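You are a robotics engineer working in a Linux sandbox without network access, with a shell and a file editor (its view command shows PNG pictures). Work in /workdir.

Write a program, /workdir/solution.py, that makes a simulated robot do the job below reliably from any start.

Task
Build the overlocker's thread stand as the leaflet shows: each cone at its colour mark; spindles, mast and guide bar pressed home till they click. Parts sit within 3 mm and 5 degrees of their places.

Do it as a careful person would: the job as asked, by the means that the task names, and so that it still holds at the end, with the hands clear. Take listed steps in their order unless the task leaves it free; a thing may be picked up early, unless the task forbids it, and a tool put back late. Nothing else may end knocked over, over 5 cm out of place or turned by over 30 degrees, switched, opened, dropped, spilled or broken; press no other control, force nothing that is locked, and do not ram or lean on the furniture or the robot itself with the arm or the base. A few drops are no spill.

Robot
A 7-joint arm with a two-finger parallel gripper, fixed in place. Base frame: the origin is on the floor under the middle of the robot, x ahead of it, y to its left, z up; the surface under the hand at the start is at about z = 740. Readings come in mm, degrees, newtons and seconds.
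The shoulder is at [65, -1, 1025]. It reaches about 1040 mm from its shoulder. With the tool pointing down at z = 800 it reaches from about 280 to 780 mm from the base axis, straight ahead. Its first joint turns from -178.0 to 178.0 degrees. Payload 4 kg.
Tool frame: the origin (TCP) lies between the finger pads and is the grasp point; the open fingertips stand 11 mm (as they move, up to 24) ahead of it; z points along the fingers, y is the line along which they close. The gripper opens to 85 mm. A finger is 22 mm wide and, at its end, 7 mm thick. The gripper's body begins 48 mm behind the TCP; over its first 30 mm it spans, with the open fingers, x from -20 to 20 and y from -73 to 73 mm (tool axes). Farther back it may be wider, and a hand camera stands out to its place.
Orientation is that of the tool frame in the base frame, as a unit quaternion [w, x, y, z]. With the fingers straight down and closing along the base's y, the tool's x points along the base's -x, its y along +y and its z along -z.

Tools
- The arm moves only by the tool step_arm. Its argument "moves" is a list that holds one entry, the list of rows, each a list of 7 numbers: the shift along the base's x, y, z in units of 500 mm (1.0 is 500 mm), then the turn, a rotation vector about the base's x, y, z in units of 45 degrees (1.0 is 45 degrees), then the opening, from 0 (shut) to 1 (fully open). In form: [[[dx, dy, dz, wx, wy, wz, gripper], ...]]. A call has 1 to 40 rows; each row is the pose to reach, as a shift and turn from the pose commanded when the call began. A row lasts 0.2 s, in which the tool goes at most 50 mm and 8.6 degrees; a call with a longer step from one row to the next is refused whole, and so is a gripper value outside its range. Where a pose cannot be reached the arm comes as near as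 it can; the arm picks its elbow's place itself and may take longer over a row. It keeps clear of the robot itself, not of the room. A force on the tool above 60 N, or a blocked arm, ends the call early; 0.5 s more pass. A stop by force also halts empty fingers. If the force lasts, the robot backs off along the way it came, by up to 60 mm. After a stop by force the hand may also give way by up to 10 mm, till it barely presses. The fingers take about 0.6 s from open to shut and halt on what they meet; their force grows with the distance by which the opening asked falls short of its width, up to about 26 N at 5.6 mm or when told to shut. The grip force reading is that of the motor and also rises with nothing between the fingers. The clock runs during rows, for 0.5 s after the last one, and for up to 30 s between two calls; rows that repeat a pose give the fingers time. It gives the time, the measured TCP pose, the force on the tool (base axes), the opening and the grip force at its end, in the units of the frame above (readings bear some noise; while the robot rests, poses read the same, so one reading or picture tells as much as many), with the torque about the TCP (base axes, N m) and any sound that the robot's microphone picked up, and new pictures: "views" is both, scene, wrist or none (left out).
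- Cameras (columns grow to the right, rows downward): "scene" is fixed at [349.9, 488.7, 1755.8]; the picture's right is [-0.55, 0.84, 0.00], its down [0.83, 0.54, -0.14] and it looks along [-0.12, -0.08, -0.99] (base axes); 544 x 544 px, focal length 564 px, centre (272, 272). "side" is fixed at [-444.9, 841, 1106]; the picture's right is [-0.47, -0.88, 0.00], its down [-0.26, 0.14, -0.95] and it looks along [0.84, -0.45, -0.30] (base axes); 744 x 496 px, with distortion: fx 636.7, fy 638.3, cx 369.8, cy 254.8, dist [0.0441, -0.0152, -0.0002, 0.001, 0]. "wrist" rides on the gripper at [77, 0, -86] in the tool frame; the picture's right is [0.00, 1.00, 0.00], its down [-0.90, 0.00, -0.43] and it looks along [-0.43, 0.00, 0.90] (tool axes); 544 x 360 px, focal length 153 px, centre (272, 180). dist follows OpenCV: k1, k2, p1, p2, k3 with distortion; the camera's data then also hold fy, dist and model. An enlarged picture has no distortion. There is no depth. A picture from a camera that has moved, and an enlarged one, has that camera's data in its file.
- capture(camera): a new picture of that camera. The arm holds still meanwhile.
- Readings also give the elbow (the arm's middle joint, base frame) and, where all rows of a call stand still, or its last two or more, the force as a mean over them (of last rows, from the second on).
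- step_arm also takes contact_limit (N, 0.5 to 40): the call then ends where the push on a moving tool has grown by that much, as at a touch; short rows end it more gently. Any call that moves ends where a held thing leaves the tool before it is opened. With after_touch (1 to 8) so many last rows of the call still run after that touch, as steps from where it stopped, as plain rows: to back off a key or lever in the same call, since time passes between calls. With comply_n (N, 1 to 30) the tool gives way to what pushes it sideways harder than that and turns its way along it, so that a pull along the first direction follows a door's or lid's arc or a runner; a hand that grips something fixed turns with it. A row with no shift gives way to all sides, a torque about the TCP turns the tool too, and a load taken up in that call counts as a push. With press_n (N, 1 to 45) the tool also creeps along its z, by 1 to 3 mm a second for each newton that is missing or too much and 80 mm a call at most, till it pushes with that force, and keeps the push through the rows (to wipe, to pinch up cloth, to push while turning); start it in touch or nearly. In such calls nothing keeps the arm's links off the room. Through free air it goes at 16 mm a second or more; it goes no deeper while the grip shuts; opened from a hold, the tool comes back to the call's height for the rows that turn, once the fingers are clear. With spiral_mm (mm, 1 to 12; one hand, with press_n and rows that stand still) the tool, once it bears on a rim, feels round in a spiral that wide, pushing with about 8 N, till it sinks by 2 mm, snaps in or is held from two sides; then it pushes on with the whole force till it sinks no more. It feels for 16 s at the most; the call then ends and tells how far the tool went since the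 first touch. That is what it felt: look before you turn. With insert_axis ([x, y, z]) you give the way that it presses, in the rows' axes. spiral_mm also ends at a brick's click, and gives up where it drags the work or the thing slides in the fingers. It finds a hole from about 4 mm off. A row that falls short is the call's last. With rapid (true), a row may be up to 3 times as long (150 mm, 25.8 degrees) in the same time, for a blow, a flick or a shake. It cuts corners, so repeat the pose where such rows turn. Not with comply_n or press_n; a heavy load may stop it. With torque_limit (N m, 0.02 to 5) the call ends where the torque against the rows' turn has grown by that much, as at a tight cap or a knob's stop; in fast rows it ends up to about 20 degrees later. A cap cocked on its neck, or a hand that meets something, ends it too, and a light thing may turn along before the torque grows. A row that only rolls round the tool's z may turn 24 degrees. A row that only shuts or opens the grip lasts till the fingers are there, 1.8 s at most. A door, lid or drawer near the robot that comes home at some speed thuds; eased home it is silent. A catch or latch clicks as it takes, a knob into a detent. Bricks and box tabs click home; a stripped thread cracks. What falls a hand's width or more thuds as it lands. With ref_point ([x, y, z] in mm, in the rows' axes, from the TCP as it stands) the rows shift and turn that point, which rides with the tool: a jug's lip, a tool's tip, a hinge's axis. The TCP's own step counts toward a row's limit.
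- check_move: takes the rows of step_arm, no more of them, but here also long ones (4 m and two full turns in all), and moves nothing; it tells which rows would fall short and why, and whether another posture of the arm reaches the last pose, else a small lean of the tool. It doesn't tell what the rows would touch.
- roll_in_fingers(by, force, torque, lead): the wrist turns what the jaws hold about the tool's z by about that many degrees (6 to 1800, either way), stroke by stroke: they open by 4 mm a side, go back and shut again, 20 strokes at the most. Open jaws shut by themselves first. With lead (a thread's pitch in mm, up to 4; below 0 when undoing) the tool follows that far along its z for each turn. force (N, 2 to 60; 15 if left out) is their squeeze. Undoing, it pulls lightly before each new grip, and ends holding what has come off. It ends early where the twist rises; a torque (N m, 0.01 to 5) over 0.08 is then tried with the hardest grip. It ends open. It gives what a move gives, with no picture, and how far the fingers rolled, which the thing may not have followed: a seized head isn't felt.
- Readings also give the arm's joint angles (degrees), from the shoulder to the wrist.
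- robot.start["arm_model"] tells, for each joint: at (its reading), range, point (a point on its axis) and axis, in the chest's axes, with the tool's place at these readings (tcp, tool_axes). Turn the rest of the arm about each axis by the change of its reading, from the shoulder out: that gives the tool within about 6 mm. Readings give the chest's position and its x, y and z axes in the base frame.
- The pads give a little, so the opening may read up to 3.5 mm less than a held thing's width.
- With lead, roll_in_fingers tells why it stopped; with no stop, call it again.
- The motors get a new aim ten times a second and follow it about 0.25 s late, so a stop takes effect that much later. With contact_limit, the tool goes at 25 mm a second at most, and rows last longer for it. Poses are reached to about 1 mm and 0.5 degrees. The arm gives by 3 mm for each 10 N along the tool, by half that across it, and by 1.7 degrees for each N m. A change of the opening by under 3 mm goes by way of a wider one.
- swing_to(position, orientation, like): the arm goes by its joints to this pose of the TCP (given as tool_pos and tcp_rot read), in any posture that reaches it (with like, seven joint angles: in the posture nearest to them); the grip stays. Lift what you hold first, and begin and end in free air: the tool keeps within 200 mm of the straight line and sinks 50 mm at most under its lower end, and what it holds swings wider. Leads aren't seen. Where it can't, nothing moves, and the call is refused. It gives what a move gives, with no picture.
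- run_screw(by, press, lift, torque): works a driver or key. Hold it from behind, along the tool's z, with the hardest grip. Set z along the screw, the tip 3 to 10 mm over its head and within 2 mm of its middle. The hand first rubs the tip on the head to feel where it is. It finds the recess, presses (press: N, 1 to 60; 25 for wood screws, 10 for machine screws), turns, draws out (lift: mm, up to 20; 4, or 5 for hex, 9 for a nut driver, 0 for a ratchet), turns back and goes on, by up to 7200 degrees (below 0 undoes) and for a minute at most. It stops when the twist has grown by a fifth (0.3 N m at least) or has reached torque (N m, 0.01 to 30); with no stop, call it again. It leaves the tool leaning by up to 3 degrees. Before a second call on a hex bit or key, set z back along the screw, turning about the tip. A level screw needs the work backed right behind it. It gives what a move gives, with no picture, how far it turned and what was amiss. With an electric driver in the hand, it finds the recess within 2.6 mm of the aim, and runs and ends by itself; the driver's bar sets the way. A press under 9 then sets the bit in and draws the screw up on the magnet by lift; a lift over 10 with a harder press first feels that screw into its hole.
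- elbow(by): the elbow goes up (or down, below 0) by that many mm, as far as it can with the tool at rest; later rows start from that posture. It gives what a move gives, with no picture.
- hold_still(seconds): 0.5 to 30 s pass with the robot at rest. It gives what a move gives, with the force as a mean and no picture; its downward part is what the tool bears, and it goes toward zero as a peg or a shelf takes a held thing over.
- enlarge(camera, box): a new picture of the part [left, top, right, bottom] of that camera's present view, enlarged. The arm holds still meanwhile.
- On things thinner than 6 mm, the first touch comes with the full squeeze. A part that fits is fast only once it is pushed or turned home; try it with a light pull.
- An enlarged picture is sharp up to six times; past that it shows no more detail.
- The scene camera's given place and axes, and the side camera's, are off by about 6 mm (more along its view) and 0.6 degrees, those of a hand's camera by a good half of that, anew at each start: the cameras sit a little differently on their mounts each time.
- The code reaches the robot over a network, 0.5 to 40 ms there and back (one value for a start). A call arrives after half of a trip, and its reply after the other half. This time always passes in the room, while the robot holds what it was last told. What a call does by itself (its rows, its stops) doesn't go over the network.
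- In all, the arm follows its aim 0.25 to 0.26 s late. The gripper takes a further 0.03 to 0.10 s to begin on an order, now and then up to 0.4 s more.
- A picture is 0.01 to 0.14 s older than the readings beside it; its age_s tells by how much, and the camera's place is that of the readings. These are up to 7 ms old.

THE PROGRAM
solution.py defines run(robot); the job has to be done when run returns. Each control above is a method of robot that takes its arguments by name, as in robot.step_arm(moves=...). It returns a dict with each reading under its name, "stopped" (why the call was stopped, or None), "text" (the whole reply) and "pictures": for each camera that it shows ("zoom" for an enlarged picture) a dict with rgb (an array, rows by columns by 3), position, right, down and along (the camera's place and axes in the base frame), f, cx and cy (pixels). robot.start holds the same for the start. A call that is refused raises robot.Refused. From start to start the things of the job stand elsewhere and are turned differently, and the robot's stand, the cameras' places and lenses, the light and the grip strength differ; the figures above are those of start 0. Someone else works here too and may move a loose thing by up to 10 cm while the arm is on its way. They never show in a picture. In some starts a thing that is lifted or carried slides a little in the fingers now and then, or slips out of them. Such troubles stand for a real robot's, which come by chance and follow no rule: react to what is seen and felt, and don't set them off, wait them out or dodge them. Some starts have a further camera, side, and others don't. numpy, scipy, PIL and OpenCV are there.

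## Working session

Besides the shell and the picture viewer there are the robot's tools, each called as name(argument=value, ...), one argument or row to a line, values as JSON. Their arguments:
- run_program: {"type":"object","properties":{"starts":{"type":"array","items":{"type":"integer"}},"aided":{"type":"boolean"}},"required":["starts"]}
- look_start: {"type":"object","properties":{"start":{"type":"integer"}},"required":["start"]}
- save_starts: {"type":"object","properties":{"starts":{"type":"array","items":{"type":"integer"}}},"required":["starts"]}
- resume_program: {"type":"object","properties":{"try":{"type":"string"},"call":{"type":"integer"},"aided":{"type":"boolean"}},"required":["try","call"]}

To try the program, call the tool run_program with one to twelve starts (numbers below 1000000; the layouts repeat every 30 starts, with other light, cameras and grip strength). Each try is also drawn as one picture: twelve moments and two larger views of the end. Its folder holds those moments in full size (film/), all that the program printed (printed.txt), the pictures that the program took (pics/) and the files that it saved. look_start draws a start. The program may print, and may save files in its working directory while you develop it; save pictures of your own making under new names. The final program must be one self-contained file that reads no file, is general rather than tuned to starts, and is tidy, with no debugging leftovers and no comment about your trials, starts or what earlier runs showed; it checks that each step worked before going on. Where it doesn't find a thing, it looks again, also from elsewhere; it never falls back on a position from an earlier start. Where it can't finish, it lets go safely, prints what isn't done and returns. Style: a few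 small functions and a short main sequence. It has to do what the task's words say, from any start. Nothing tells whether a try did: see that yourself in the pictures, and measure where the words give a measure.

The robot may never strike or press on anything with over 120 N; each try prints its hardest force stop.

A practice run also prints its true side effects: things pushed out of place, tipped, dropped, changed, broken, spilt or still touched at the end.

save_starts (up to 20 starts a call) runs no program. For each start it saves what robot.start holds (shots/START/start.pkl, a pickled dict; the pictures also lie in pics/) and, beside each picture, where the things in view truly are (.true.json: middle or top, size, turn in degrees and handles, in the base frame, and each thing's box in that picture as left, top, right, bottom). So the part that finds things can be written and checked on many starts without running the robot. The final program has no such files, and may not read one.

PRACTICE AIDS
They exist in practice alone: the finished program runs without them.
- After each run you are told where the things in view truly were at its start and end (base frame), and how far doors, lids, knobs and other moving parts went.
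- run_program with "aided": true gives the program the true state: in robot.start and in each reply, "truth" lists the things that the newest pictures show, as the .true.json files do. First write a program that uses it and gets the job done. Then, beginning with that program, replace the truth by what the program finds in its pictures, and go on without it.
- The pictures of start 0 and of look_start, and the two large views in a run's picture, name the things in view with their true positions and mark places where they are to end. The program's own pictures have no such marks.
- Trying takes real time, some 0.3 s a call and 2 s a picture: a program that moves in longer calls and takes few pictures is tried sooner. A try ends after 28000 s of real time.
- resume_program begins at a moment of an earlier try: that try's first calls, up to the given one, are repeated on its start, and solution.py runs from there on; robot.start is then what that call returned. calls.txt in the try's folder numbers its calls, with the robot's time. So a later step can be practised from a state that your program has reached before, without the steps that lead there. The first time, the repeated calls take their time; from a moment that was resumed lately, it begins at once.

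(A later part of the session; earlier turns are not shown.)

run_program(
  starts=[54,60,61,62,63,64,65,66,67,68,69,70],
)

```text
start 54: the program ran to its end; ended at 777 s after 582 calls; force stops 0; side effects: none; picture: runs/045_start54/film.png
truly, at the start (base frame, mm): thread stand base middle [354.0, 502.0, 752.0], turned -45.0 degrees; felt pad middle [18.0, 572.0, 744.0], turned -127.0 degrees; cone adapter middle [209.0, 655.0, 757.0], turned -99.0 degrees; yellow thread cone middle [571.0, 294.0, 794.0], turned -34.0 degrees; felt pad middle [55.0, 488.0, 744.0], turned 119.0 degrees; cone adapter middle [271.0, 467.0, 757.0], turned 134.0 degrees; red thread cone middle [146.0, 698.0, 794.0], turned 148.0 degrees; felt pad middle [79.0, 639.0, 744.0], turned 153.0 degrees; cone adapter middle [222.0, 511.0, 757.0], turned 159.0 degrees; black thread cone middle [237.0, 792.0, 794.0], turned 116.0 degrees; felt pad middle [158.0, 604.0, 744.0], turned 130.0 degrees; cone adapter middle [371.0, 359.0, 757.0], turned 147.0 degrees; white thread cone middle [512.0, 349.0, 794.0], turned 146.0 degrees; spindle middle [380.0, 223.0, 781.0], turned 135.0 degrees; spindle middle [414.0, 257.0, 781.0], turned 135.0 degrees; spindle middle [414.0, 189.0, 781.0], turned 135.0 degrees
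truly, at the end (base frame, mm): thread stand base middle [354.0, 502.0, 752.0], turned -45.0 degrees; felt pad middle [265.0, 591.0, 768.0], turned 170.0 degrees; cone adapter middle [266.0, 590.0, 789.0], turned -146.0 degrees; yellow thread cone middle [265.0, 590.0, 826.0], turned -49.0 degrees; felt pad middle [441.0, 413.0, 768.0], turned 72.0 degrees; cone adapter middle [389.0, 467.0, 789.0], turned 114.0 degrees; red thread cone middle [317.0, 538.0, 826.0], turned 110.0 degrees; felt pad middle [318.0, 538.0, 768.0], turned 155.0 degrees; cone adapter middle [318.0, 538.0, 789.0], turned 117.0 degrees; black thread cone middle [388.0, 466.0, 826.0], turned 52.0 degrees; felt pad middle [390.0, 466.0, 768.0], turned 66.0 degrees; cone adapter middle [441.0, 414.0, 789.0], turned 140.0 degrees; white thread cone middle [440.0, 413.0, 826.0], turned 153.0 degrees; spindle middle [266.0, 590.0, 789.0], turned 145.0 degrees; spindle middle [318.0, 537.0, 789.0], turned 144.0 degrees; spindle middle [389.0, 467.0, 789.0], turned 151.0 degrees
Trying again: the adapter is no longer where it was.
The thread stand is built.

start 60: the program ran to its end; ended at 1036 s after 640 calls; force stops 0; side effects: none; picture: runs/045_start60/film.png
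truly, at the start (base frame, mm): thread stand base middle [389.0, 537.0, 752.0], turned -45.0 degrees; felt pad middle [70.0, 614.0, 744.0], turned -149.0 degrees; cone adapter middle [245.0, 535.0, 757.0], turned 80.0 degrees; yellow thread cone middle [549.0, 294.0, 794.0], turned 109.0 degrees; felt pad middle [117.0, 535.0, 744.0], turned -119.0 degrees; cone adapter middle [412.0, 397.0, 757.0], turned 10.0 degrees; red thread cone middle [220.0, 795.0, 794.0], turned 41.0 degrees; felt pad middle [151.0, 738.0, 744.0], turned 45.0 degrees; cone adapter middle [303.0, 496.0, 757.0], turned -127.0 degrees; black thread cone middle [213.0, 693.0, 794.0], turned -118.0 degrees; felt pad middle [180.0, 610.0, 744.0], turned 147.0 degrees; cone adapter middle [425.0, 174.0, 757.0], turned -129.0 degrees; white thread cone middle [604.0, 379.0, 794.0], turned -144.0 degrees; spindle middle [415.0, 258.0, 781.0], turned 135.0 degrees; spindle middle [449.0, 292.0, 781.0], turned 135.0 degrees; spindle middle [449.0, 224.0, 781.0], turned 135.0 degrees
truly, at the end (base frame, mm): thread stand base middle [389.0, 537.0, 752.0], turned -45.0 degrees; felt pad middle [353.0, 573.0, 768.0], turned -164.0 degrees; cone adapter middle [424.0, 502.0, 789.0], turned 53.0 degrees; yellow thread cone middle [300.0, 625.0, 826.0], turned 123.0 degrees; felt pad middle [301.0, 624.0, 768.0], turned -145.0 degrees; cone adapter middle [302.0, 625.0, 789.0], turned 8.0 degrees; red thread cone middle [354.0, 572.0, 826.0], turned 22.0 degrees; felt pad middle [476.0, 450.0, 768.0], turned 97.0 degrees; cone adapter middle [354.0, 572.0, 789.0], turned -145.0 degrees; black thread cone middle [423.0, 502.0, 826.0], turned -150.0 degrees; felt pad middle [425.0, 502.0, 768.0],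 turned 99.0 degrees; cone adapter middle [477.0, 449.0, 789.0], turned -109.0 degrees; white thread cone middle [476.0, 449.0, 826.0], turned -119.0 degrees; spindle middle [424.0, 502.0, 789.0], turned 143.0 degrees; spindle middle [301.0, 625.0, 789.0], turned 143.0 degrees; spindle middle [477.0, 450.0, 789.0], turned 149.0 degrees
Trying again: the pad is no longer where it was.
Trying again: the mast is no longer where it was.
The thread stand is built.

start 61: the program ran to its end; ended at 769 s after 583 calls; force stops 0; side effects: none; picture: runs/045_start61/film.png
truly, at the start (base frame, mm): thread stand base middle [397.0, 618.0, 752.0], turned -45.0 degrees; felt pad middle [48.0, 710.0, 744.0], turned 84.0 degrees; cone adapter middle [228.0, 651.0, 757.0], turned -151.0 degrees; yellow thread cone middle [505.0, 408.0, 794.0], turned 160.0 degrees; felt pad middle [117.0, 630.0, 744.0], turned -10.0 degrees; cone adapter middle [284.0, 605.0, 757.0], turned 121.0 degrees; red thread cone middle [170.0, 809.0, 794.0], turned -107.0 degrees; felt pad middle [117.0, 753.0, 744.0], turned 135.0 degrees; cone adapter middle [326.0, 552.0, 757.0], turned 161.0 degrees; black thread cone middle [225.0, 741.0, 794.0], turned 134.0 degrees; felt pad middle [171.0, 693.0, 744.0], turned 122.0 degrees; cone adapter middle [436.0, 462.0, 757.0], turned -81.0 degrees; white thread cone middle [572.0, 477.0, 794.0], turned 46.0 degrees; spindle middle [415.0, 329.0, 781.0], turned 135.0 degrees; spindle middle [449.0, 363.0, 781.0], turned 135.0 degrees; spindle middle [449.0, 295.0, 781.0], turned 135.0 degrees
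truly, at the end (base frame, mm): thread stand base middle [397.0, 618.0, 752.0], turned -45.0 degrees; felt pad middle [311.0, 706.0, 768.0], turned 82.0 degrees; cone adapter middle [363.0, 653.0, 789.0], turned 177.0 degrees; yellow thread cone middle [311.0, 706.0, 826.0], turned 178.0 degrees; felt pad middle [433.0, 583.0, 768.0], turned -66.0 degrees; cone adapter middle [432.0, 582.0, 789.0], turned 96.0 degrees; red thread cone middle [363.0, 652.0, 826.0], turned -129.0 degrees; felt pad middle [363.0, 654.0, 768.0], turned 123.0 degrees; cone adapter middle [311.0, 707.0, 789.0], turned 156.0 degrees; black thread cone middle [432.0, 582.0, 826.0], turned 101.0 degrees; felt pad middle [485.0, 531.0, 768.0], turned 28.0 degrees; cone adapter middle [485.0, 530.0, 789.0], turned -59.0 degrees; white thread cone middle [484.0, 530.0, 826.0], turned 62.0 degrees; spindle middle [310.0, 707.0, 789.0], turned 137.0 degrees; spindle middle [362.0, 654.0, 789.0], turned 137.0 degrees; spindle middle [433.0, 583.0, 789.0], turned 142.0 degrees
The thread stand is built.

start 62: the program ran to its end; ended at 781 s after 570 calls; force stops 0; side effects: none; picture: runs/045_start62/film.png
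truly, at the start (base frame, mm): thread stand base middle [717.0, 152.0, 752.0], turned -94.0 degrees; felt pad middle [517.0, 463.0, 744.0], turned 99.0 degrees; cone adapter middle [629.0, 312.0, 757.0], turned 79.0 degrees; yellow thread cone middle [677.0, -139.0, 794.0], turned 101.0 degrees; felt pad middle [819.0, 431.0, 744.0], turned -160.0 degrees; cone adapter middle [611.0, 217.0, 757.0], turned 75.0 degrees; red thread cone middle [704.0, 454.0, 794.0], turned 122.0 degrees; felt pad middle [596.0, 404.0, 744.0], turned 89.0 degrees; cone adapter middle [630.0, -51.0, 757.0], turned -65.0 degrees; black thread cone middle [676.0, 376.0, 794.0], turned 90.0 degrees; felt pad middle [505.0, 373.0, 744.0], turned 16.0 degrees; cone adapter middle [596.0, 130.0, 757.0], turned -82.0 degrees; white thread cone middle [747.0, -84.0, 794.0], turned 90.0 degrees; spindle middle [526.0, -61.0, 781.0], turned 90.0 degrees; spindle middle [574.0, -61.0, 781.0], turned 90.0 degrees; spindle middle [526.0, -109.0, 781.0], turned 90.0 degrees
truly, at the end (base frame, mm): thread stand base middle [716.0, 152.0, 752.0], turned -94.0 degrees; felt pad middle [719.0, 202.0, 768.0], turned 80.0 degrees; cone adapter middle [713.0, 103.0, 789.0], turned 46.0 degrees; yellow thread cone middle [725.0, 277.0, 826.0], turned 109.0 degrees; felt pad middle [708.0, 29.0, 768.0], turned -133.0 degrees; cone adapter middle [725.0, 277.0, 789.0], turned 50.0 degrees; red thread cone middle [720.0, 202.0, 826.0], turned 70.0 degrees; felt pad middle [714.0, 102.0, 768.0], turned 34.0 degrees; cone adapter middle [719.0, 202.0, 789.0], turned -64.0 degrees; black thread cone middle [712.0, 103.0, 826.0], turned 55.0 degrees; felt pad middle [724.0, 277.0, 768.0], turned -59.0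 degrees; cone adapter middle [709.0, 29.0, 789.0], turned -100.0 degrees; white thread cone middle [708.0, 28.0, 826.0], turned 109.0 degrees; spindle middle [725.0, 276.0, 789.0], turned 94.0 degrees; spindle middle [720.0, 202.0, 789.0], turned 93.0 degrees; spindle middle [713.0, 103.0, 789.0], turned 99.0 degrees
The thread stand is built.

start 63: the program ran to its end; ended at 817 s after 587 calls; force stops 0; side effects: none; picture: runs/045_start63/film.png
truly, at the start (base frame, mm): thread stand base middle [607.0, 149.0, 752.0], turned -94.0 degrees; felt pad middle [432.0, 444.0, 744.0], turned 118.0 degrees; cone adapter middle [513.0, 426.0, 757.0], turned -133.0 degrees; yellow thread cone middle [535.0, -125.0, 794.0], turned 43.0 degrees; felt pad middle [390.0, 335.0, 744.0], turned -153.0 degrees; cone adapter middle [514.0, 192.0, 757.0], turned -35.0 degrees; red thread cone middle [605.0, 452.0, 794.0], turned 90.0 degrees; felt pad middle [501.0, 275.0, 744.0], turned 87.0 degrees; cone adapter middle [441.0, -22.0, 757.0], turned 178.0 degrees; black thread cone middle [610.0, 372.0, 794.0], turned -2.0 degrees; felt pad middle [725.0, 449.0, 744.0], turned 161.0 degrees; cone adapter middle [515.0, 93.0, 757.0], turned 131.0 degrees; white thread cone middle [618.0, -73.0, 794.0], turned 84.0 degrees; spindle middle [426.0, -61.0, 781.0], turned 90.0 degrees; spindle middle [474.0, -61.0, 781.0], turned 90.0 degrees; spindle middle [426.0, -109.0, 781.0], turned 90.0 degrees
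truly, at the end (base frame, mm): thread stand base middle [607.0, 149.0, 752.0], turned -94.0 degrees; felt pad middle [615.0, 273.0, 768.0], turned 110.0 degrees; cone adapter middle [615.0, 273.0, 789.0], turned 174.0 degrees; yellow thread cone middle [614.0, 272.0, 826.0], turned 54.0 degrees; felt pad middle [604.0, 99.0, 768.0], turned -171.0 degrees; cone adapter middle [604.0, 100.0, 789.0], turned -62.0 degrees; red thread cone middle [610.0, 199.0, 826.0], turned 11.0 degrees; felt pad middle [612.0, 199.0, 768.0], turned 98.0 degrees; cone adapter middle [600.0, 25.0, 789.0], turned -92.0 degrees; black thread cone middle [604.0, 100.0, 826.0], turned 5.0 degrees; felt pad middle [599.0, 26.0, 768.0], turned -164.0 degrees; cone adapter middle [611.0, 199.0, 789.0], turned 115.0 degrees; white thread cone middle [600.0, 26.0, 826.0], turned 102.0 degrees; spindle middle [604.0, 99.0, 789.0], turned 125.0 degrees; spindle middle [616.0, 273.0, 789.0], turned 94.0 degrees; spindle middle [599.0, 25.0, 789.0], turned 118.0 degrees
Trying again: the fingers are empty.
Trying again: the cone is no longer where it was.
The thread stand is built.

start 64: the program ran to its end; ended at 808 s after 561 calls; force stops 0; side effects: none; picture: runs/045_start64/film.png
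truly, at the start (base frame, mm): thread stand base middle [676.0, 142.0, 752.0], turned -88.0 degrees; felt pad middle [444.0, 378.0, 744.0], turned -177.0 degrees; cone adapter middle [561.0, 261.0, 757.0], turned 40.0 degrees; yellow thread cone middle [713.0, -172.0, 794.0], turned 1.0 degrees; felt pad middle [779.0, 459.0, 744.0], turned -116.0 degrees; cone adapter middle [556.0, 77.0, 757.0], turned -129.0 degrees; red thread cone middle [662.0, 448.0, 794.0], turned 150.0 degrees; felt pad middle [570.0, 442.0, 744.0], turned 94.0 degrees; cone adapter middle [451.0, 15.0, 757.0], turned 69.0 degrees; black thread cone middle [675.0, 365.0, 794.0], turned 101.0 degrees; felt pad middle [586.0, 367.0, 744.0], turned 86.0 degrees; cone adapter middle [593.0, 6.0, 757.0], turned -103.0 degrees; white thread cone middle [658.0, -88.0, 794.0], turned -54.0 degrees; spindle middle [476.0, -61.0, 781.0], turned 90.0 degrees; spindle middle [524.0, -61.0, 781.0], turned 90.0 degrees; spindle middle [476.0, -109.0, 781.0], turned 90.0 degrees
truly, at the end (base frame, mm): thread stand base middle [676.0, 142.0, 752.0], turned -88.0 degrees; felt pad middle [672.0, 267.0, 768.0], turned 126.0 degrees; cone adapter middle [675.0, 192.0, 789.0], turned 13.0 degrees; yellow thread cone middle [672.0, 265.0, 826.0], turned -13.0 degrees; felt pad middle [679.0, 18.0, 768.0], turned -79.0 degrees; cone adapter middle [677.0, 92.0, 789.0], turned -107.0 degrees; red thread cone middle [674.0, 193.0, 826.0], turned 55.0 degrees; felt pad middle [675.0, 193.0, 768.0], turned 68.0 degrees; cone adapter middle [679.0, 18.0, 789.0], turned 129.0 degrees; black thread cone middle [678.0, 92.0, 826.0], turned 58.0 degrees; felt pad middle [678.0, 92.0, 768.0], turned 38.0 degrees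; cone adapter middle [672.0, 266.0, 789.0], turned -101.0 degrees; white thread cone middle [678.0, 18.0, 826.0], turned -43.0 degrees; spindle middle [677.0, 92.0, 789.0], turned 100.0 degrees; spindle middle [672.0, 266.0, 789.0], turned 99.0 degrees; spindle middle [679.0, 18.0, 789.0], turned 137.0 degrees
Trying again: the adapter is no longer where it was.
The thread stand is built.

start 65: the program ran to its end; ended at 902 s after 495 calls; force stops 0; side effects: none; picture: runs/045_start65/film.png
truly, at the start (base frame, mm): thread stand base middle [340.0, 473.0, 752.0], turned -44.0 degrees; felt pad middle [162.0, 502.0, 744.0], turned 72.0 degrees; cone adapter middle [77.0, 546.0, 757.0], turned -43.0 degrees; yellow thread cone middle [476.0, 224.0, 794.0], turned 31.0 degrees; felt pad middle [32.0, 477.0, 744.0], turned 163.0 degrees; cone adapter middle [370.0, 320.0, 757.0], turned -36.0 degrees; red thread cone middle [45.0, 617.0, 794.0], turned 161.0 degrees; felt pad middle [-47.0, 541.0, 744.0], turned 23.0 degrees; cone adapter middle [593.0, 357.0, 757.0], turned -176.0 degrees; black thread cone middle [176.0, 626.0, 794.0], turned 131.0 degrees; felt pad middle [199.0, 736.0, 744.0], turned -136.0 degrees; cone adapter middle [370.0, 90.0, 757.0], turned -174.0 degrees; white thread cone middle [502.0, 321.0, 794.0], turned -106.0 degrees; spindle middle [344.0, 187.0, 781.0], turned 135.0 degrees; spindle middle [378.0, 221.0, 781.0], turned 135.0 degrees; spindle middle [378.0, 153.0, 781.0], turned 135.0 degrees
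truly, at the end (base frame, mm): thread stand base middle [340.0, 473.0, 752.0], turned -44.0 degrees; felt pad middle [162.0, 502.0, 744.0], turned 72.0 degrees; cone adapter middle [77.0, 546.0, 757.0], turned -43.0 degrees; yellow thread cone middle [476.0, 224.0, 794.0], turned 31.0 degrees; felt pad middle [32.0, 477.0, 744.0], turned 163.0 degrees; cone adapter middle [370.0, 320.0, 757.0], turned -36.0 degrees; red thread cone middle [45.0, 617.0, 794.0], turned 161.0 degrees; felt pad middle [-47.0, 541.0, 744.0], turned 23.0 degrees; cone adapter middle [593.0, 357.0, 757.0], turned -176.0 degrees; black thread cone middle [176.0, 626.0, 794.0], turned 131.0 degrees; felt pad middle [199.0, 736.0, 744.0], turned -136.0 degrees; cone adapter middle [370.0, 90.0, 757.0], turned -174.0 degrees; white thread cone middle [502.0, 321.0, 794.0], turned -106.0 degrees; spindle middle [376.0, 438.0, 789.0], turned -152.0 degrees; spindle middle [250.0, 559.0, 789.0], turned 146.0 degrees; spindle middle [357.0, 171.0, 769.0], turned 47.0 degrees
Trying again: the spindle does not go in.
Trying again: the fingers are empty.
Trying again: the fingers are empty.
Trying again: the fingers are empty.
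Trying again: the fingers are empty.
Trying again: the fingers are empty.
Trying again: the fingers are empty.
Stopped: the spindle is no longer where it was. Not done: spindle, pad, pad, pad, pad, adapter, adapter, adapter, adapter, cone, cone, cone, cone, mast, bar

start 66: the program ran to its end; ended at 727 s after 525 calls; force stops 0; side effects: none; picture: runs/045_start66/film.png
truly, at the start (base frame, mm): thread stand base middle [292.0, 509.0, 752.0], turned -44.0 degrees; felt pad middle [-30.0, 606.0, 744.0], turned -144.0 degrees; cone adapter middle [156.0, 522.0, 757.0], turned 139.0 degrees; yellow thread cone middle [442.0, 273.0, 794.0], turned 133.0 degrees; felt pad middle [22.0, 482.0, 744.0], turned 137.0 degrees; cone adapter middle [284.0, 373.0, 757.0], turned 170.0 degrees; red thread cone middle [23.0, 683.0, 794.0], turned 19.0 degrees; felt pad middle [139.0, 773.0, 744.0], turned -57.0 degrees; cone adapter middle [563.0, 389.0, 757.0], turned 89.0 degrees; black thread cone middle [113.0, 650.0, 794.0], turned 142.0 degrees; felt pad middle [75.0, 574.0, 744.0], turned -115.0 degrees; cone adapter middle [331.0, 108.0, 757.0], turned -22.0 degrees; white thread cone middle [446.0, 370.0, 794.0], turned 133.0 degrees; spindle middle [309.0, 223.0, 781.0], turned 135.0 degrees; spindle middle [343.0, 257.0, 781.0], turned 135.0 degrees; spindle middle [343.0, 189.0, 781.0], turned 135.0 degrees
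truly, at the end (base frame, mm): thread stand base middle [292.0, 509.0, 752.0], turned -44.0 degrees; felt pad middle [256.0, 544.0, 768.0], turned 177.0 degrees; cone adapter middle [203.0, 595.0, 789.0], turned 105.0 degrees; yellow thread cone middle [203.0, 595.0, 826.0], turned 143.0 degrees; felt pad middle [327.0, 474.0, 768.0], turned 30.0 degrees; cone adapter middle [256.0, 543.0, 789.0], turned 155.0 degrees; red thread cone middle [255.0, 543.0, 826.0], turned -13.0 degrees; felt pad middle [381.0, 422.0, 768.0], turned -112.0 degrees; cone adapter middle [381.0, 422.0, 789.0], turned 7.0 degrees; black thread cone middle [328.0, 474.0, 826.0], turned 87.0 degrees; felt pad middle [203.0, 596.0, 768.0], turned 170.0 degrees; cone adapter middle [328.0, 474.0, 789.0], turned 91.0 degrees; white thread cone middle [381.0, 421.0, 826.0], turned 135.0 degrees; spindle middle [328.0, 474.0, 789.0], turned -163.0 degrees; spindle middle [203.0, 595.0, 789.0], turned 153.0 degrees; spindle middle [381.0, 422.0, 789.0], turned 147.0 degrees
Trying again: the arm was stopped on its way.
Stopped: the arm was stopped on its way. Not done: the last check

start 67: the program ran to its end; ended at 796 s after 571 calls; force stops 0; side effects: none; picture: runs/045_start67/film.png
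truly, at the start (base frame, mm): thread stand base middle [449.0, 571.0, 752.0], turned -47.0 degrees; felt pad middle [87.0, 629.0, 744.0], turned 78.0 degrees; cone adapter middle [303.0, 574.0, 757.0], turned 130.0 degrees; yellow thread cone middle [595.0, 332.0, 794.0], turned -126.0 degrees; felt pad middle [174.0, 579.0, 744.0], turned 111.0 degrees; cone adapter middle [413.0, 456.0, 757.0], turned 106.0 degrees; red thread cone middle [246.0, 737.0, 794.0], turned 156.0 degrees; felt pad middle [160.0, 682.0, 744.0], turned 128.0 degrees; cone adapter middle [421.0, 252.0, 757.0], turned -10.0 degrees; black thread cone middle [319.0, 812.0, 794.0], turned -135.0 degrees; felt pad middle [250.0, 620.0, 744.0], turned 141.0 degrees; cone adapter middle [481.0, 381.0, 757.0], turned -109.0 degrees; white thread cone middle [609.0, 432.0, 794.0], turned 154.0 degrees; spindle middle [486.0, 258.0, 781.0], turned 135.0 degrees; spindle middle [520.0, 292.0, 781.0], turned 135.0 degrees; spindle middle [520.0, 224.0, 781.0], turned 135.0 degrees
truly, at the end (base frame, mm): thread stand base middle [449.0, 571.0, 752.0], turned -47.0 degrees; felt pad middle [366.0, 663.0, 768.0], turned 18.0 degrees; cone adapter middle [484.0, 535.0, 789.0], turned 107.0 degrees; yellow thread cone middle [366.0, 663.0, 826.0], turned 99.0 degrees; felt pad middle [484.0, 535.0, 768.0], turned 60.0 degrees; cone adapter middle [365.0, 662.0, 789.0], turned 85.0 degrees; red thread cone middle [414.0, 608.0, 826.0], turned 123.0 degrees; felt pad middle [415.0, 608.0, 768.0], turned 118.0 degrees; cone adapter middle [533.0, 480.0, 789.0], turned 27.0 degrees; black thread cone middle [484.0, 534.0, 826.0], turned 168.0 degrees; felt pad middle [534.0, 480.0, 768.0], turned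 50.0 degrees; cone adapter middle [415.0, 608.0, 789.0], turned -108.0 degrees; white thread cone middle [533.0, 479.0, 826.0], turned 158.0 degrees; spindle middle [365.0, 662.0, 789.0], turned 145.0 degrees; spindle middle [416.0, 608.0, 789.0], turned 146.0 degrees; spindle middle [483.0, 535.0, 789.0], turned 152.0 degrees
Trying again: the fingers are empty.
The thread stand is built.

start 68: the program ran to its end; ended at 698 s after 517 calls; force stops 0; side effects: none; picture: runs/045_start68/film.png
truly, at the start (base frame, mm): thread stand base middle [399.0, 479.0, 752.0], turned -42.0 degrees; felt pad middle [31.0, 556.0, 744.0], turned 174.0 degrees; cone adapter middle [243.0, 496.0, 757.0], turned 135.0 degrees; yellow thread cone middle [533.0, 224.0, 794.0], turned 139.0 degrees; felt pad middle [118.0, 498.0, 744.0], turned 160.0 degrees; cone adapter middle [303.0, 434.0, 757.0], turned 107.0 degrees; red thread cone middle [161.0, 669.0, 794.0], turned 111.0 degrees; felt pad middle [105.0, 601.0, 744.0], turned -123.0 degrees; cone adapter middle [363.0, 380.0, 757.0], turned 111.0 degrees; black thread cone middle [251.0, 632.0, 794.0], turned -116.0 degrees; felt pad middle [198.0, 576.0, 744.0], turned 138.0 degrees; cone adapter middle [489.0, 282.0, 757.0], turned 22.0 degrees; white thread cone middle [573.0, 323.0, 794.0], turned 180.0 degrees; spindle middle [415.0, 187.0, 781.0], turned 135.0 degrees; spindle middle [449.0, 221.0, 781.0], turned 135.0 degrees; spindle middle [449.0, 153.0, 781.0], turned 135.0 degrees
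truly, at the end (base frame, mm): thread stand base middle [399.0, 479.0, 752.0], turned -42.0 degrees; felt pad middle [307.0, 563.0, 768.0], turned 174.0 degrees; cone adapter middle [306.0, 562.0, 789.0], turned 114.0 degrees; yellow thread cone middle [306.0, 561.0, 826.0], turned 162.0 degrees; felt pad middle [491.0, 397.0, 768.0], turned -174.0 degrees; cone adapter middle [436.0, 445.0, 789.0], turned 94.0 degrees; red thread cone middle [362.0, 512.0, 826.0], turned 93.0 degrees; felt pad middle [361.0, 513.0, 768.0], turned -147.0 degrees; cone adapter middle [362.0, 513.0, 789.0], turned 108.0 degrees; black thread cone middle [436.0, 445.0, 826.0], turned -140.0 degrees; felt pad middle [437.0, 447.0, 768.0], turned 64.0 degrees; cone adapter middle [491.0, 396.0, 789.0], turned 82.0 degrees; white thread cone middle [490.0, 396.0, 826.0], turned -150.0 degrees; spindle middle [307.0, 562.0, 789.0], turned 155.0 degrees; spindle middle [362.0, 513.0, 789.0], turned 154.0 degrees; spindle middle [491.0, 397.0, 789.0], turned 162.0 degrees
The thread stand is built.

start 69: the program ran to its end; ended at 693 s after 520 calls; force stops 0; side effects: none; picture: runs/045_start69/film.png
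truly, at the start (base frame, mm): thread stand base middle [318.0, 547.0, 752.0], turned -44.0 degrees; felt pad middle [-20.0, 607.0, 744.0], turned 151.0 degrees; cone adapter middle [192.0, 543.0, 757.0], turned -47.0 degrees; yellow thread cone middle [456.0, 327.0, 794.0], turned -41.0 degrees; felt pad middle [26.0, 524.0, 744.0], turned 58.0 degrees; cone adapter middle [221.0, 484.0, 757.0], turned 125.0 degrees; red thread cone middle [216.0, 766.0, 794.0], turned -147.0 degrees; felt pad middle [51.0, 672.0, 744.0], turned 138.0 degrees; cone adapter middle [295.0, 453.0, 757.0], turned 143.0 degrees; black thread cone middle [135.0, 704.0, 794.0], turned -92.0 degrees; felt pad middle [107.0, 622.0, 744.0], turned 135.0 degrees; cone adapter middle [332.0, 376.0, 757.0], turned -92.0 degrees; white thread cone middle [497.0, 393.0, 794.0], turned 118.0 degrees; spindle middle [344.0, 258.0, 781.0], turned 135.0 degrees; spindle middle [378.0, 292.0, 781.0], turned 135.0 degrees; spindle middle [378.0, 224.0, 781.0], turned 135.0 degrees
truly, at the end (base frame, mm): thread stand base middle [318.0, 547.0, 752.0], turned -44.0 degrees; felt pad middle [282.0, 582.0, 768.0], turned 145.0 degrees; cone adapter middle [228.0, 633.0, 789.0], turned -77.0 degrees; yellow thread cone middle [228.0, 632.0, 826.0], turned -34.0 degrees; felt pad middle [354.0, 511.0, 768.0], turned 10.0 degrees; cone adapter middle [407.0, 461.0, 789.0], turned 100.0 degrees; red thread cone middle [281.0, 582.0, 826.0], turned -165.0 degrees; felt pad middle [407.0, 461.0, 768.0], turned 141.0 degrees; cone adapter middle [281.0, 581.0, 789.0], turned 126.0 degrees; black thread cone middle [354.0, 512.0, 826.0], turned -130.0 degrees; felt pad middle [229.0, 633.0, 768.0],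 turned 81.0 degrees; cone adapter middle [354.0, 513.0, 789.0], turned -98.0 degrees; white thread cone middle [407.0, 461.0, 826.0], turned 136.0 degrees; spindle middle [229.0, 633.0, 789.0], turned 140.0 degrees; spindle middle [282.0, 582.0, 789.0], turned 139.0 degrees; spindle middle [354.0, 512.0, 789.0], turned 147.0 degrees
The thread stand is built.

start 70: the program ran to its end; ended at 1054 s after 804 calls; force stops 0; side effects: ts mast is still touched; picture: runs/045_start70/film.png
truly, at the start (base frame, mm): thread stand base middle [430.0, 575.0, 752.0], turned -47.0 degrees; felt pad middle [78.0, 655.0, 744.0], turned -53.0 degrees; cone adapter middle [230.0, 634.0, 757.0], turned -87.0 degrees; yellow thread cone middle [628.0, 356.0, 794.0], turned -114.0 degrees; felt pad middle [165.0, 577.0, 744.0], turned -36.0 degrees; cone adapter middle [372.0, 503.0, 757.0], turned 144.0 degrees; red thread cone middle [193.0, 790.0, 794.0], turned 134.0 degrees; felt pad middle [135.0, 735.0, 744.0], turned 106.0 degrees; cone adapter middle [508.0, 374.0, 757.0], turned -120.0 degrees; black thread cone middle [270.0, 741.0, 794.0], turned -140.0 degrees; felt pad middle [272.0, 859.0, 744.0], turned 114.0 degrees; cone adapter middle [299.0, 588.0, 757.0], turned 31.0 degrees; white thread cone middle [592.0, 442.0, 794.0], turned 138.0 degrees; spindle middle [450.0, 293.0, 781.0], turned 135.0 degrees; spindle middle [484.0, 327.0, 781.0], turned 135.0 degrees; spindle middle [484.0, 260.0, 781.0], turned 135.0 degrees
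truly, at the end (base frame, mm): thread stand base middle [430.0, 575.0, 752.0], turned -47.0 degrees; felt pad middle [396.0, 612.0, 768.0], turned -84.0 degrees; cone adapter middle [514.0, 485.0, 789.0], turned -111.0 degrees; yellow thread cone middle [344.0, 665.0, 826.0], turned -102.0 degrees; felt pad middle [345.0, 666.0, 768.0], turned -87.0 degrees; cone adapter middle [344.0, 665.0, 789.0], turned 122.0 degrees; red thread cone middle [395.0, 611.0, 826.0], turned 86.0 degrees; felt pad middle [464.0, 539.0, 768.0], turned 50.0 degrees; cone adapter middle [395.0, 611.0, 789.0], turned -107.0 degrees; black thread cone middle [463.0, 539.0, 826.0], turned -141.0 degrees; felt pad middle [515.0, 485.0, 768.0], turned 138.0 degrees; cone adapter middle [464.0, 538.0, 789.0], turned 7.0 degrees; white thread cone middle [514.0, 484.0, 826.0], turned 142.0 degrees; spindle middle [345.0, 665.0, 789.0], turned 143.0 degrees; spindle middle [395.0, 611.0, 789.0], turned 145.0 degrees; spindle middle [464.0, 539.0, 789.0], turned 146.0 degrees
Trying again: the cone is no longer where it was.
Trying again: the mast does not go in.
Trying again: the arm was stopped on its way.
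Trying again: the arm cannot be straightened.
Trying again: the arm cannot be straightened.
Trying again: the arm cannot be straightened.
Trying again: the arm cannot be straightened.
Trying again: the arm cannot be straightened.
Trying again: the arm cannot be straightened.
Trying again: the arm cannot be straightened.
Stopped: the arm cannot be straightened. Not done: mast, bar
```

View /workdir/runs/045_start70/film.png

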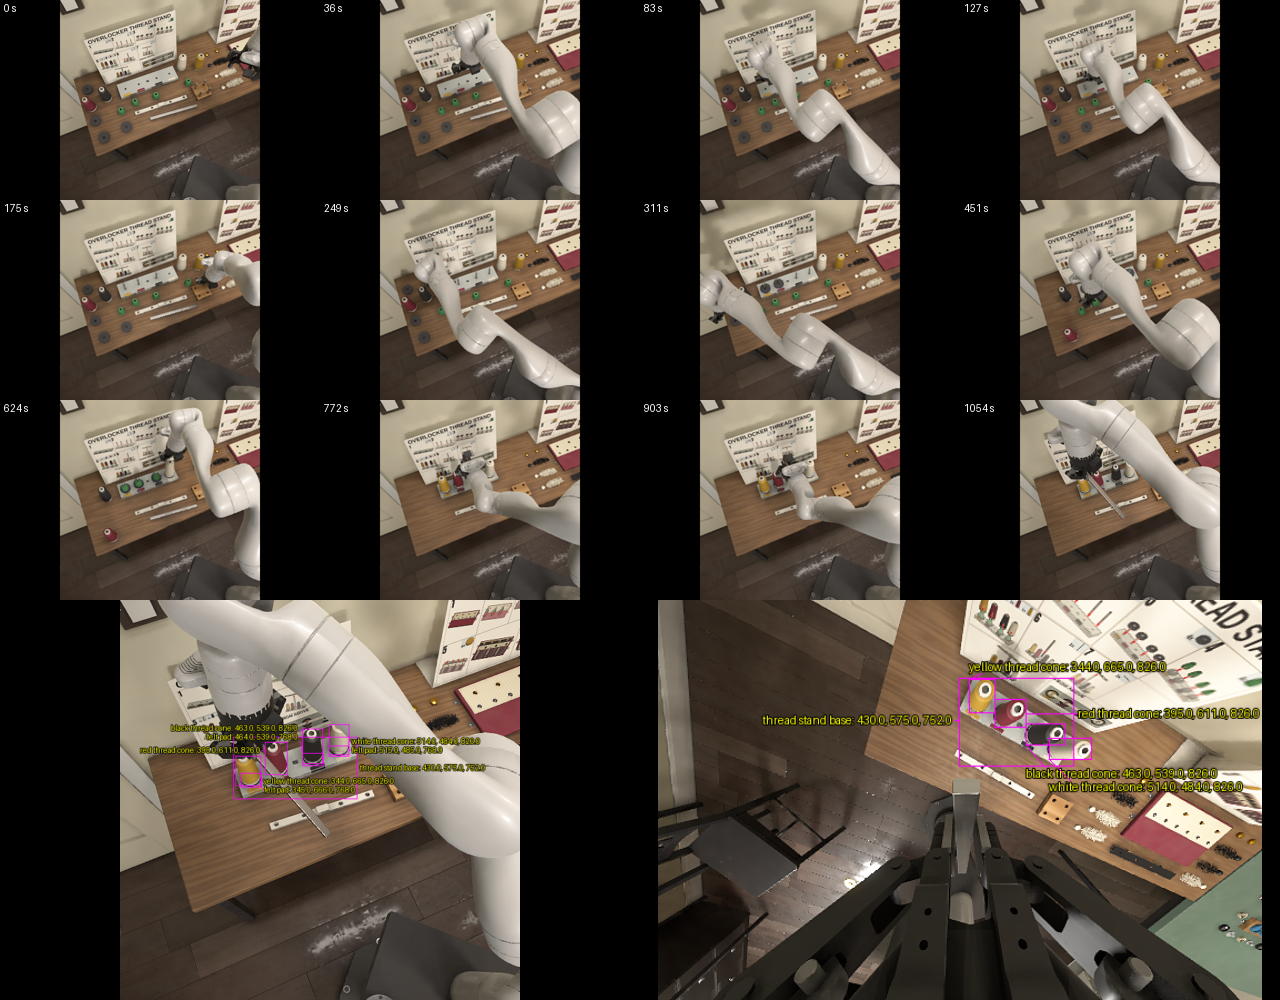

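```bash
cd /workdir; for r in 65 70; do echo == $r; awk '{c=substr($4,1,2); if(c=="st")c="."; else if(c=="en")c=" E" $1; else c=" " c $1; printf "%s",c}' runs/045_start$r/calls.txt | tail -c $([ $r = 65 ] && echo 3000 || echo 900) | head -c 900; echo; done; ls runs/045_start65/pics | head -30 | tr '\n' ' '; cat runs/045_start65/pics/$(ls runs/045_start65/pics | grep zoom.json | head -1)
```

```text
== 65
 ca1 sw2.. E5. E7. E9. sw11. E13. E15. E17. E19. E21. E23. E25. sw27. E29. E31. E33.......... E44. E46. E48............. E62. E64.......... E75. E77. E79....... E87. E89.......... E100. E102 E103. E105........ E114. E116.......... E127. E129 E130. E132................. E150 E151. E153............ E166. E168............ E181. E183.......... E194 E195. E197............. E211. E213............. E227. E229............. E243. E245........... ho257. E259........ sw268. E270. E272........ ho281... E285. E287. sw289. E291. E293. E295. E297. E299. sw301. E303. sw305. E307. E309. E311. E313. E315........ ho324... E328. E330. E332. E334. E336. E338. E340. sw342. E344. E346. E348. E350. E352. E354........ ho363... E367. E369. E371. E373. E375. E377. sw379. E381. E383. E385. E387. E389. E391. E393........ ho402... E406. E408........ ho417... sw421. E423. E425. E427. sw429. E431. E433. E435. E437. sw4
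== 70
 E350............ E363. E365. E367.......... E378. E380. E382....... E390. E392. E394.......... E405. E407. E409....... E417. E419. E421.......... E432. E434. E436....... E444. E446. E448.......... E459. E461. E463....... E471. sw473. E475. E477.......... E488. E490 E491. E493....... E501. E503. E505.......... E516. E518. E520....... E528. E530. E532.......... E543. ho545. E547 E548. E550.............. E565. E567............... E583. E585............. E599. E601.............. E616. E618.............. E633. E635.............. E650. E652............... E668. E670.............. ho685. ho687 ho688. el690. el692. el694. el696 ho697. el699. el701. el703. el705 ho706. el708. el710. el712. el714 ho715. el717. el719. el721. el723 ho724. el726. el728. el730. el732 ho733. el735. el737. el739. el741 ho742. el744. el746. el748. el750 ho751. el753. el755. el757. el759 ho760. el762. el764. el766. el768
000_scene.json 000_scene.png 000_side.json 000_side.png 000_wrist.json 000_wrist.png 001_scene.json 001_scene.png 006_zoom.json 006_zoom.png 008_zoom.json 008_zoom.png 011_zoom.json 011_zoom.png 016_zoom.json 016_zoom.png 018_zoom.json 018_zoom.png 021_zoom.json 021_zoom.png 023_zoom.json 023_zoom.png 026_zoom.json 026_zoom.png 028_zoom.json 028_zoom.png 031_zoom.json 031_zoom.png 036_zoom.json 036_zoom.png {"position": [309.2, 428.6, 1116.4], "right": [0.7168, -0.6972, -0.0029], "down": [-0.6849, -0.705, 0.1842], "along": [-0.1305, -0.13, -0.9829], "f": 170.3, "cx": 269.8, "cy": 199.8, "age_s": 0.049}
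```

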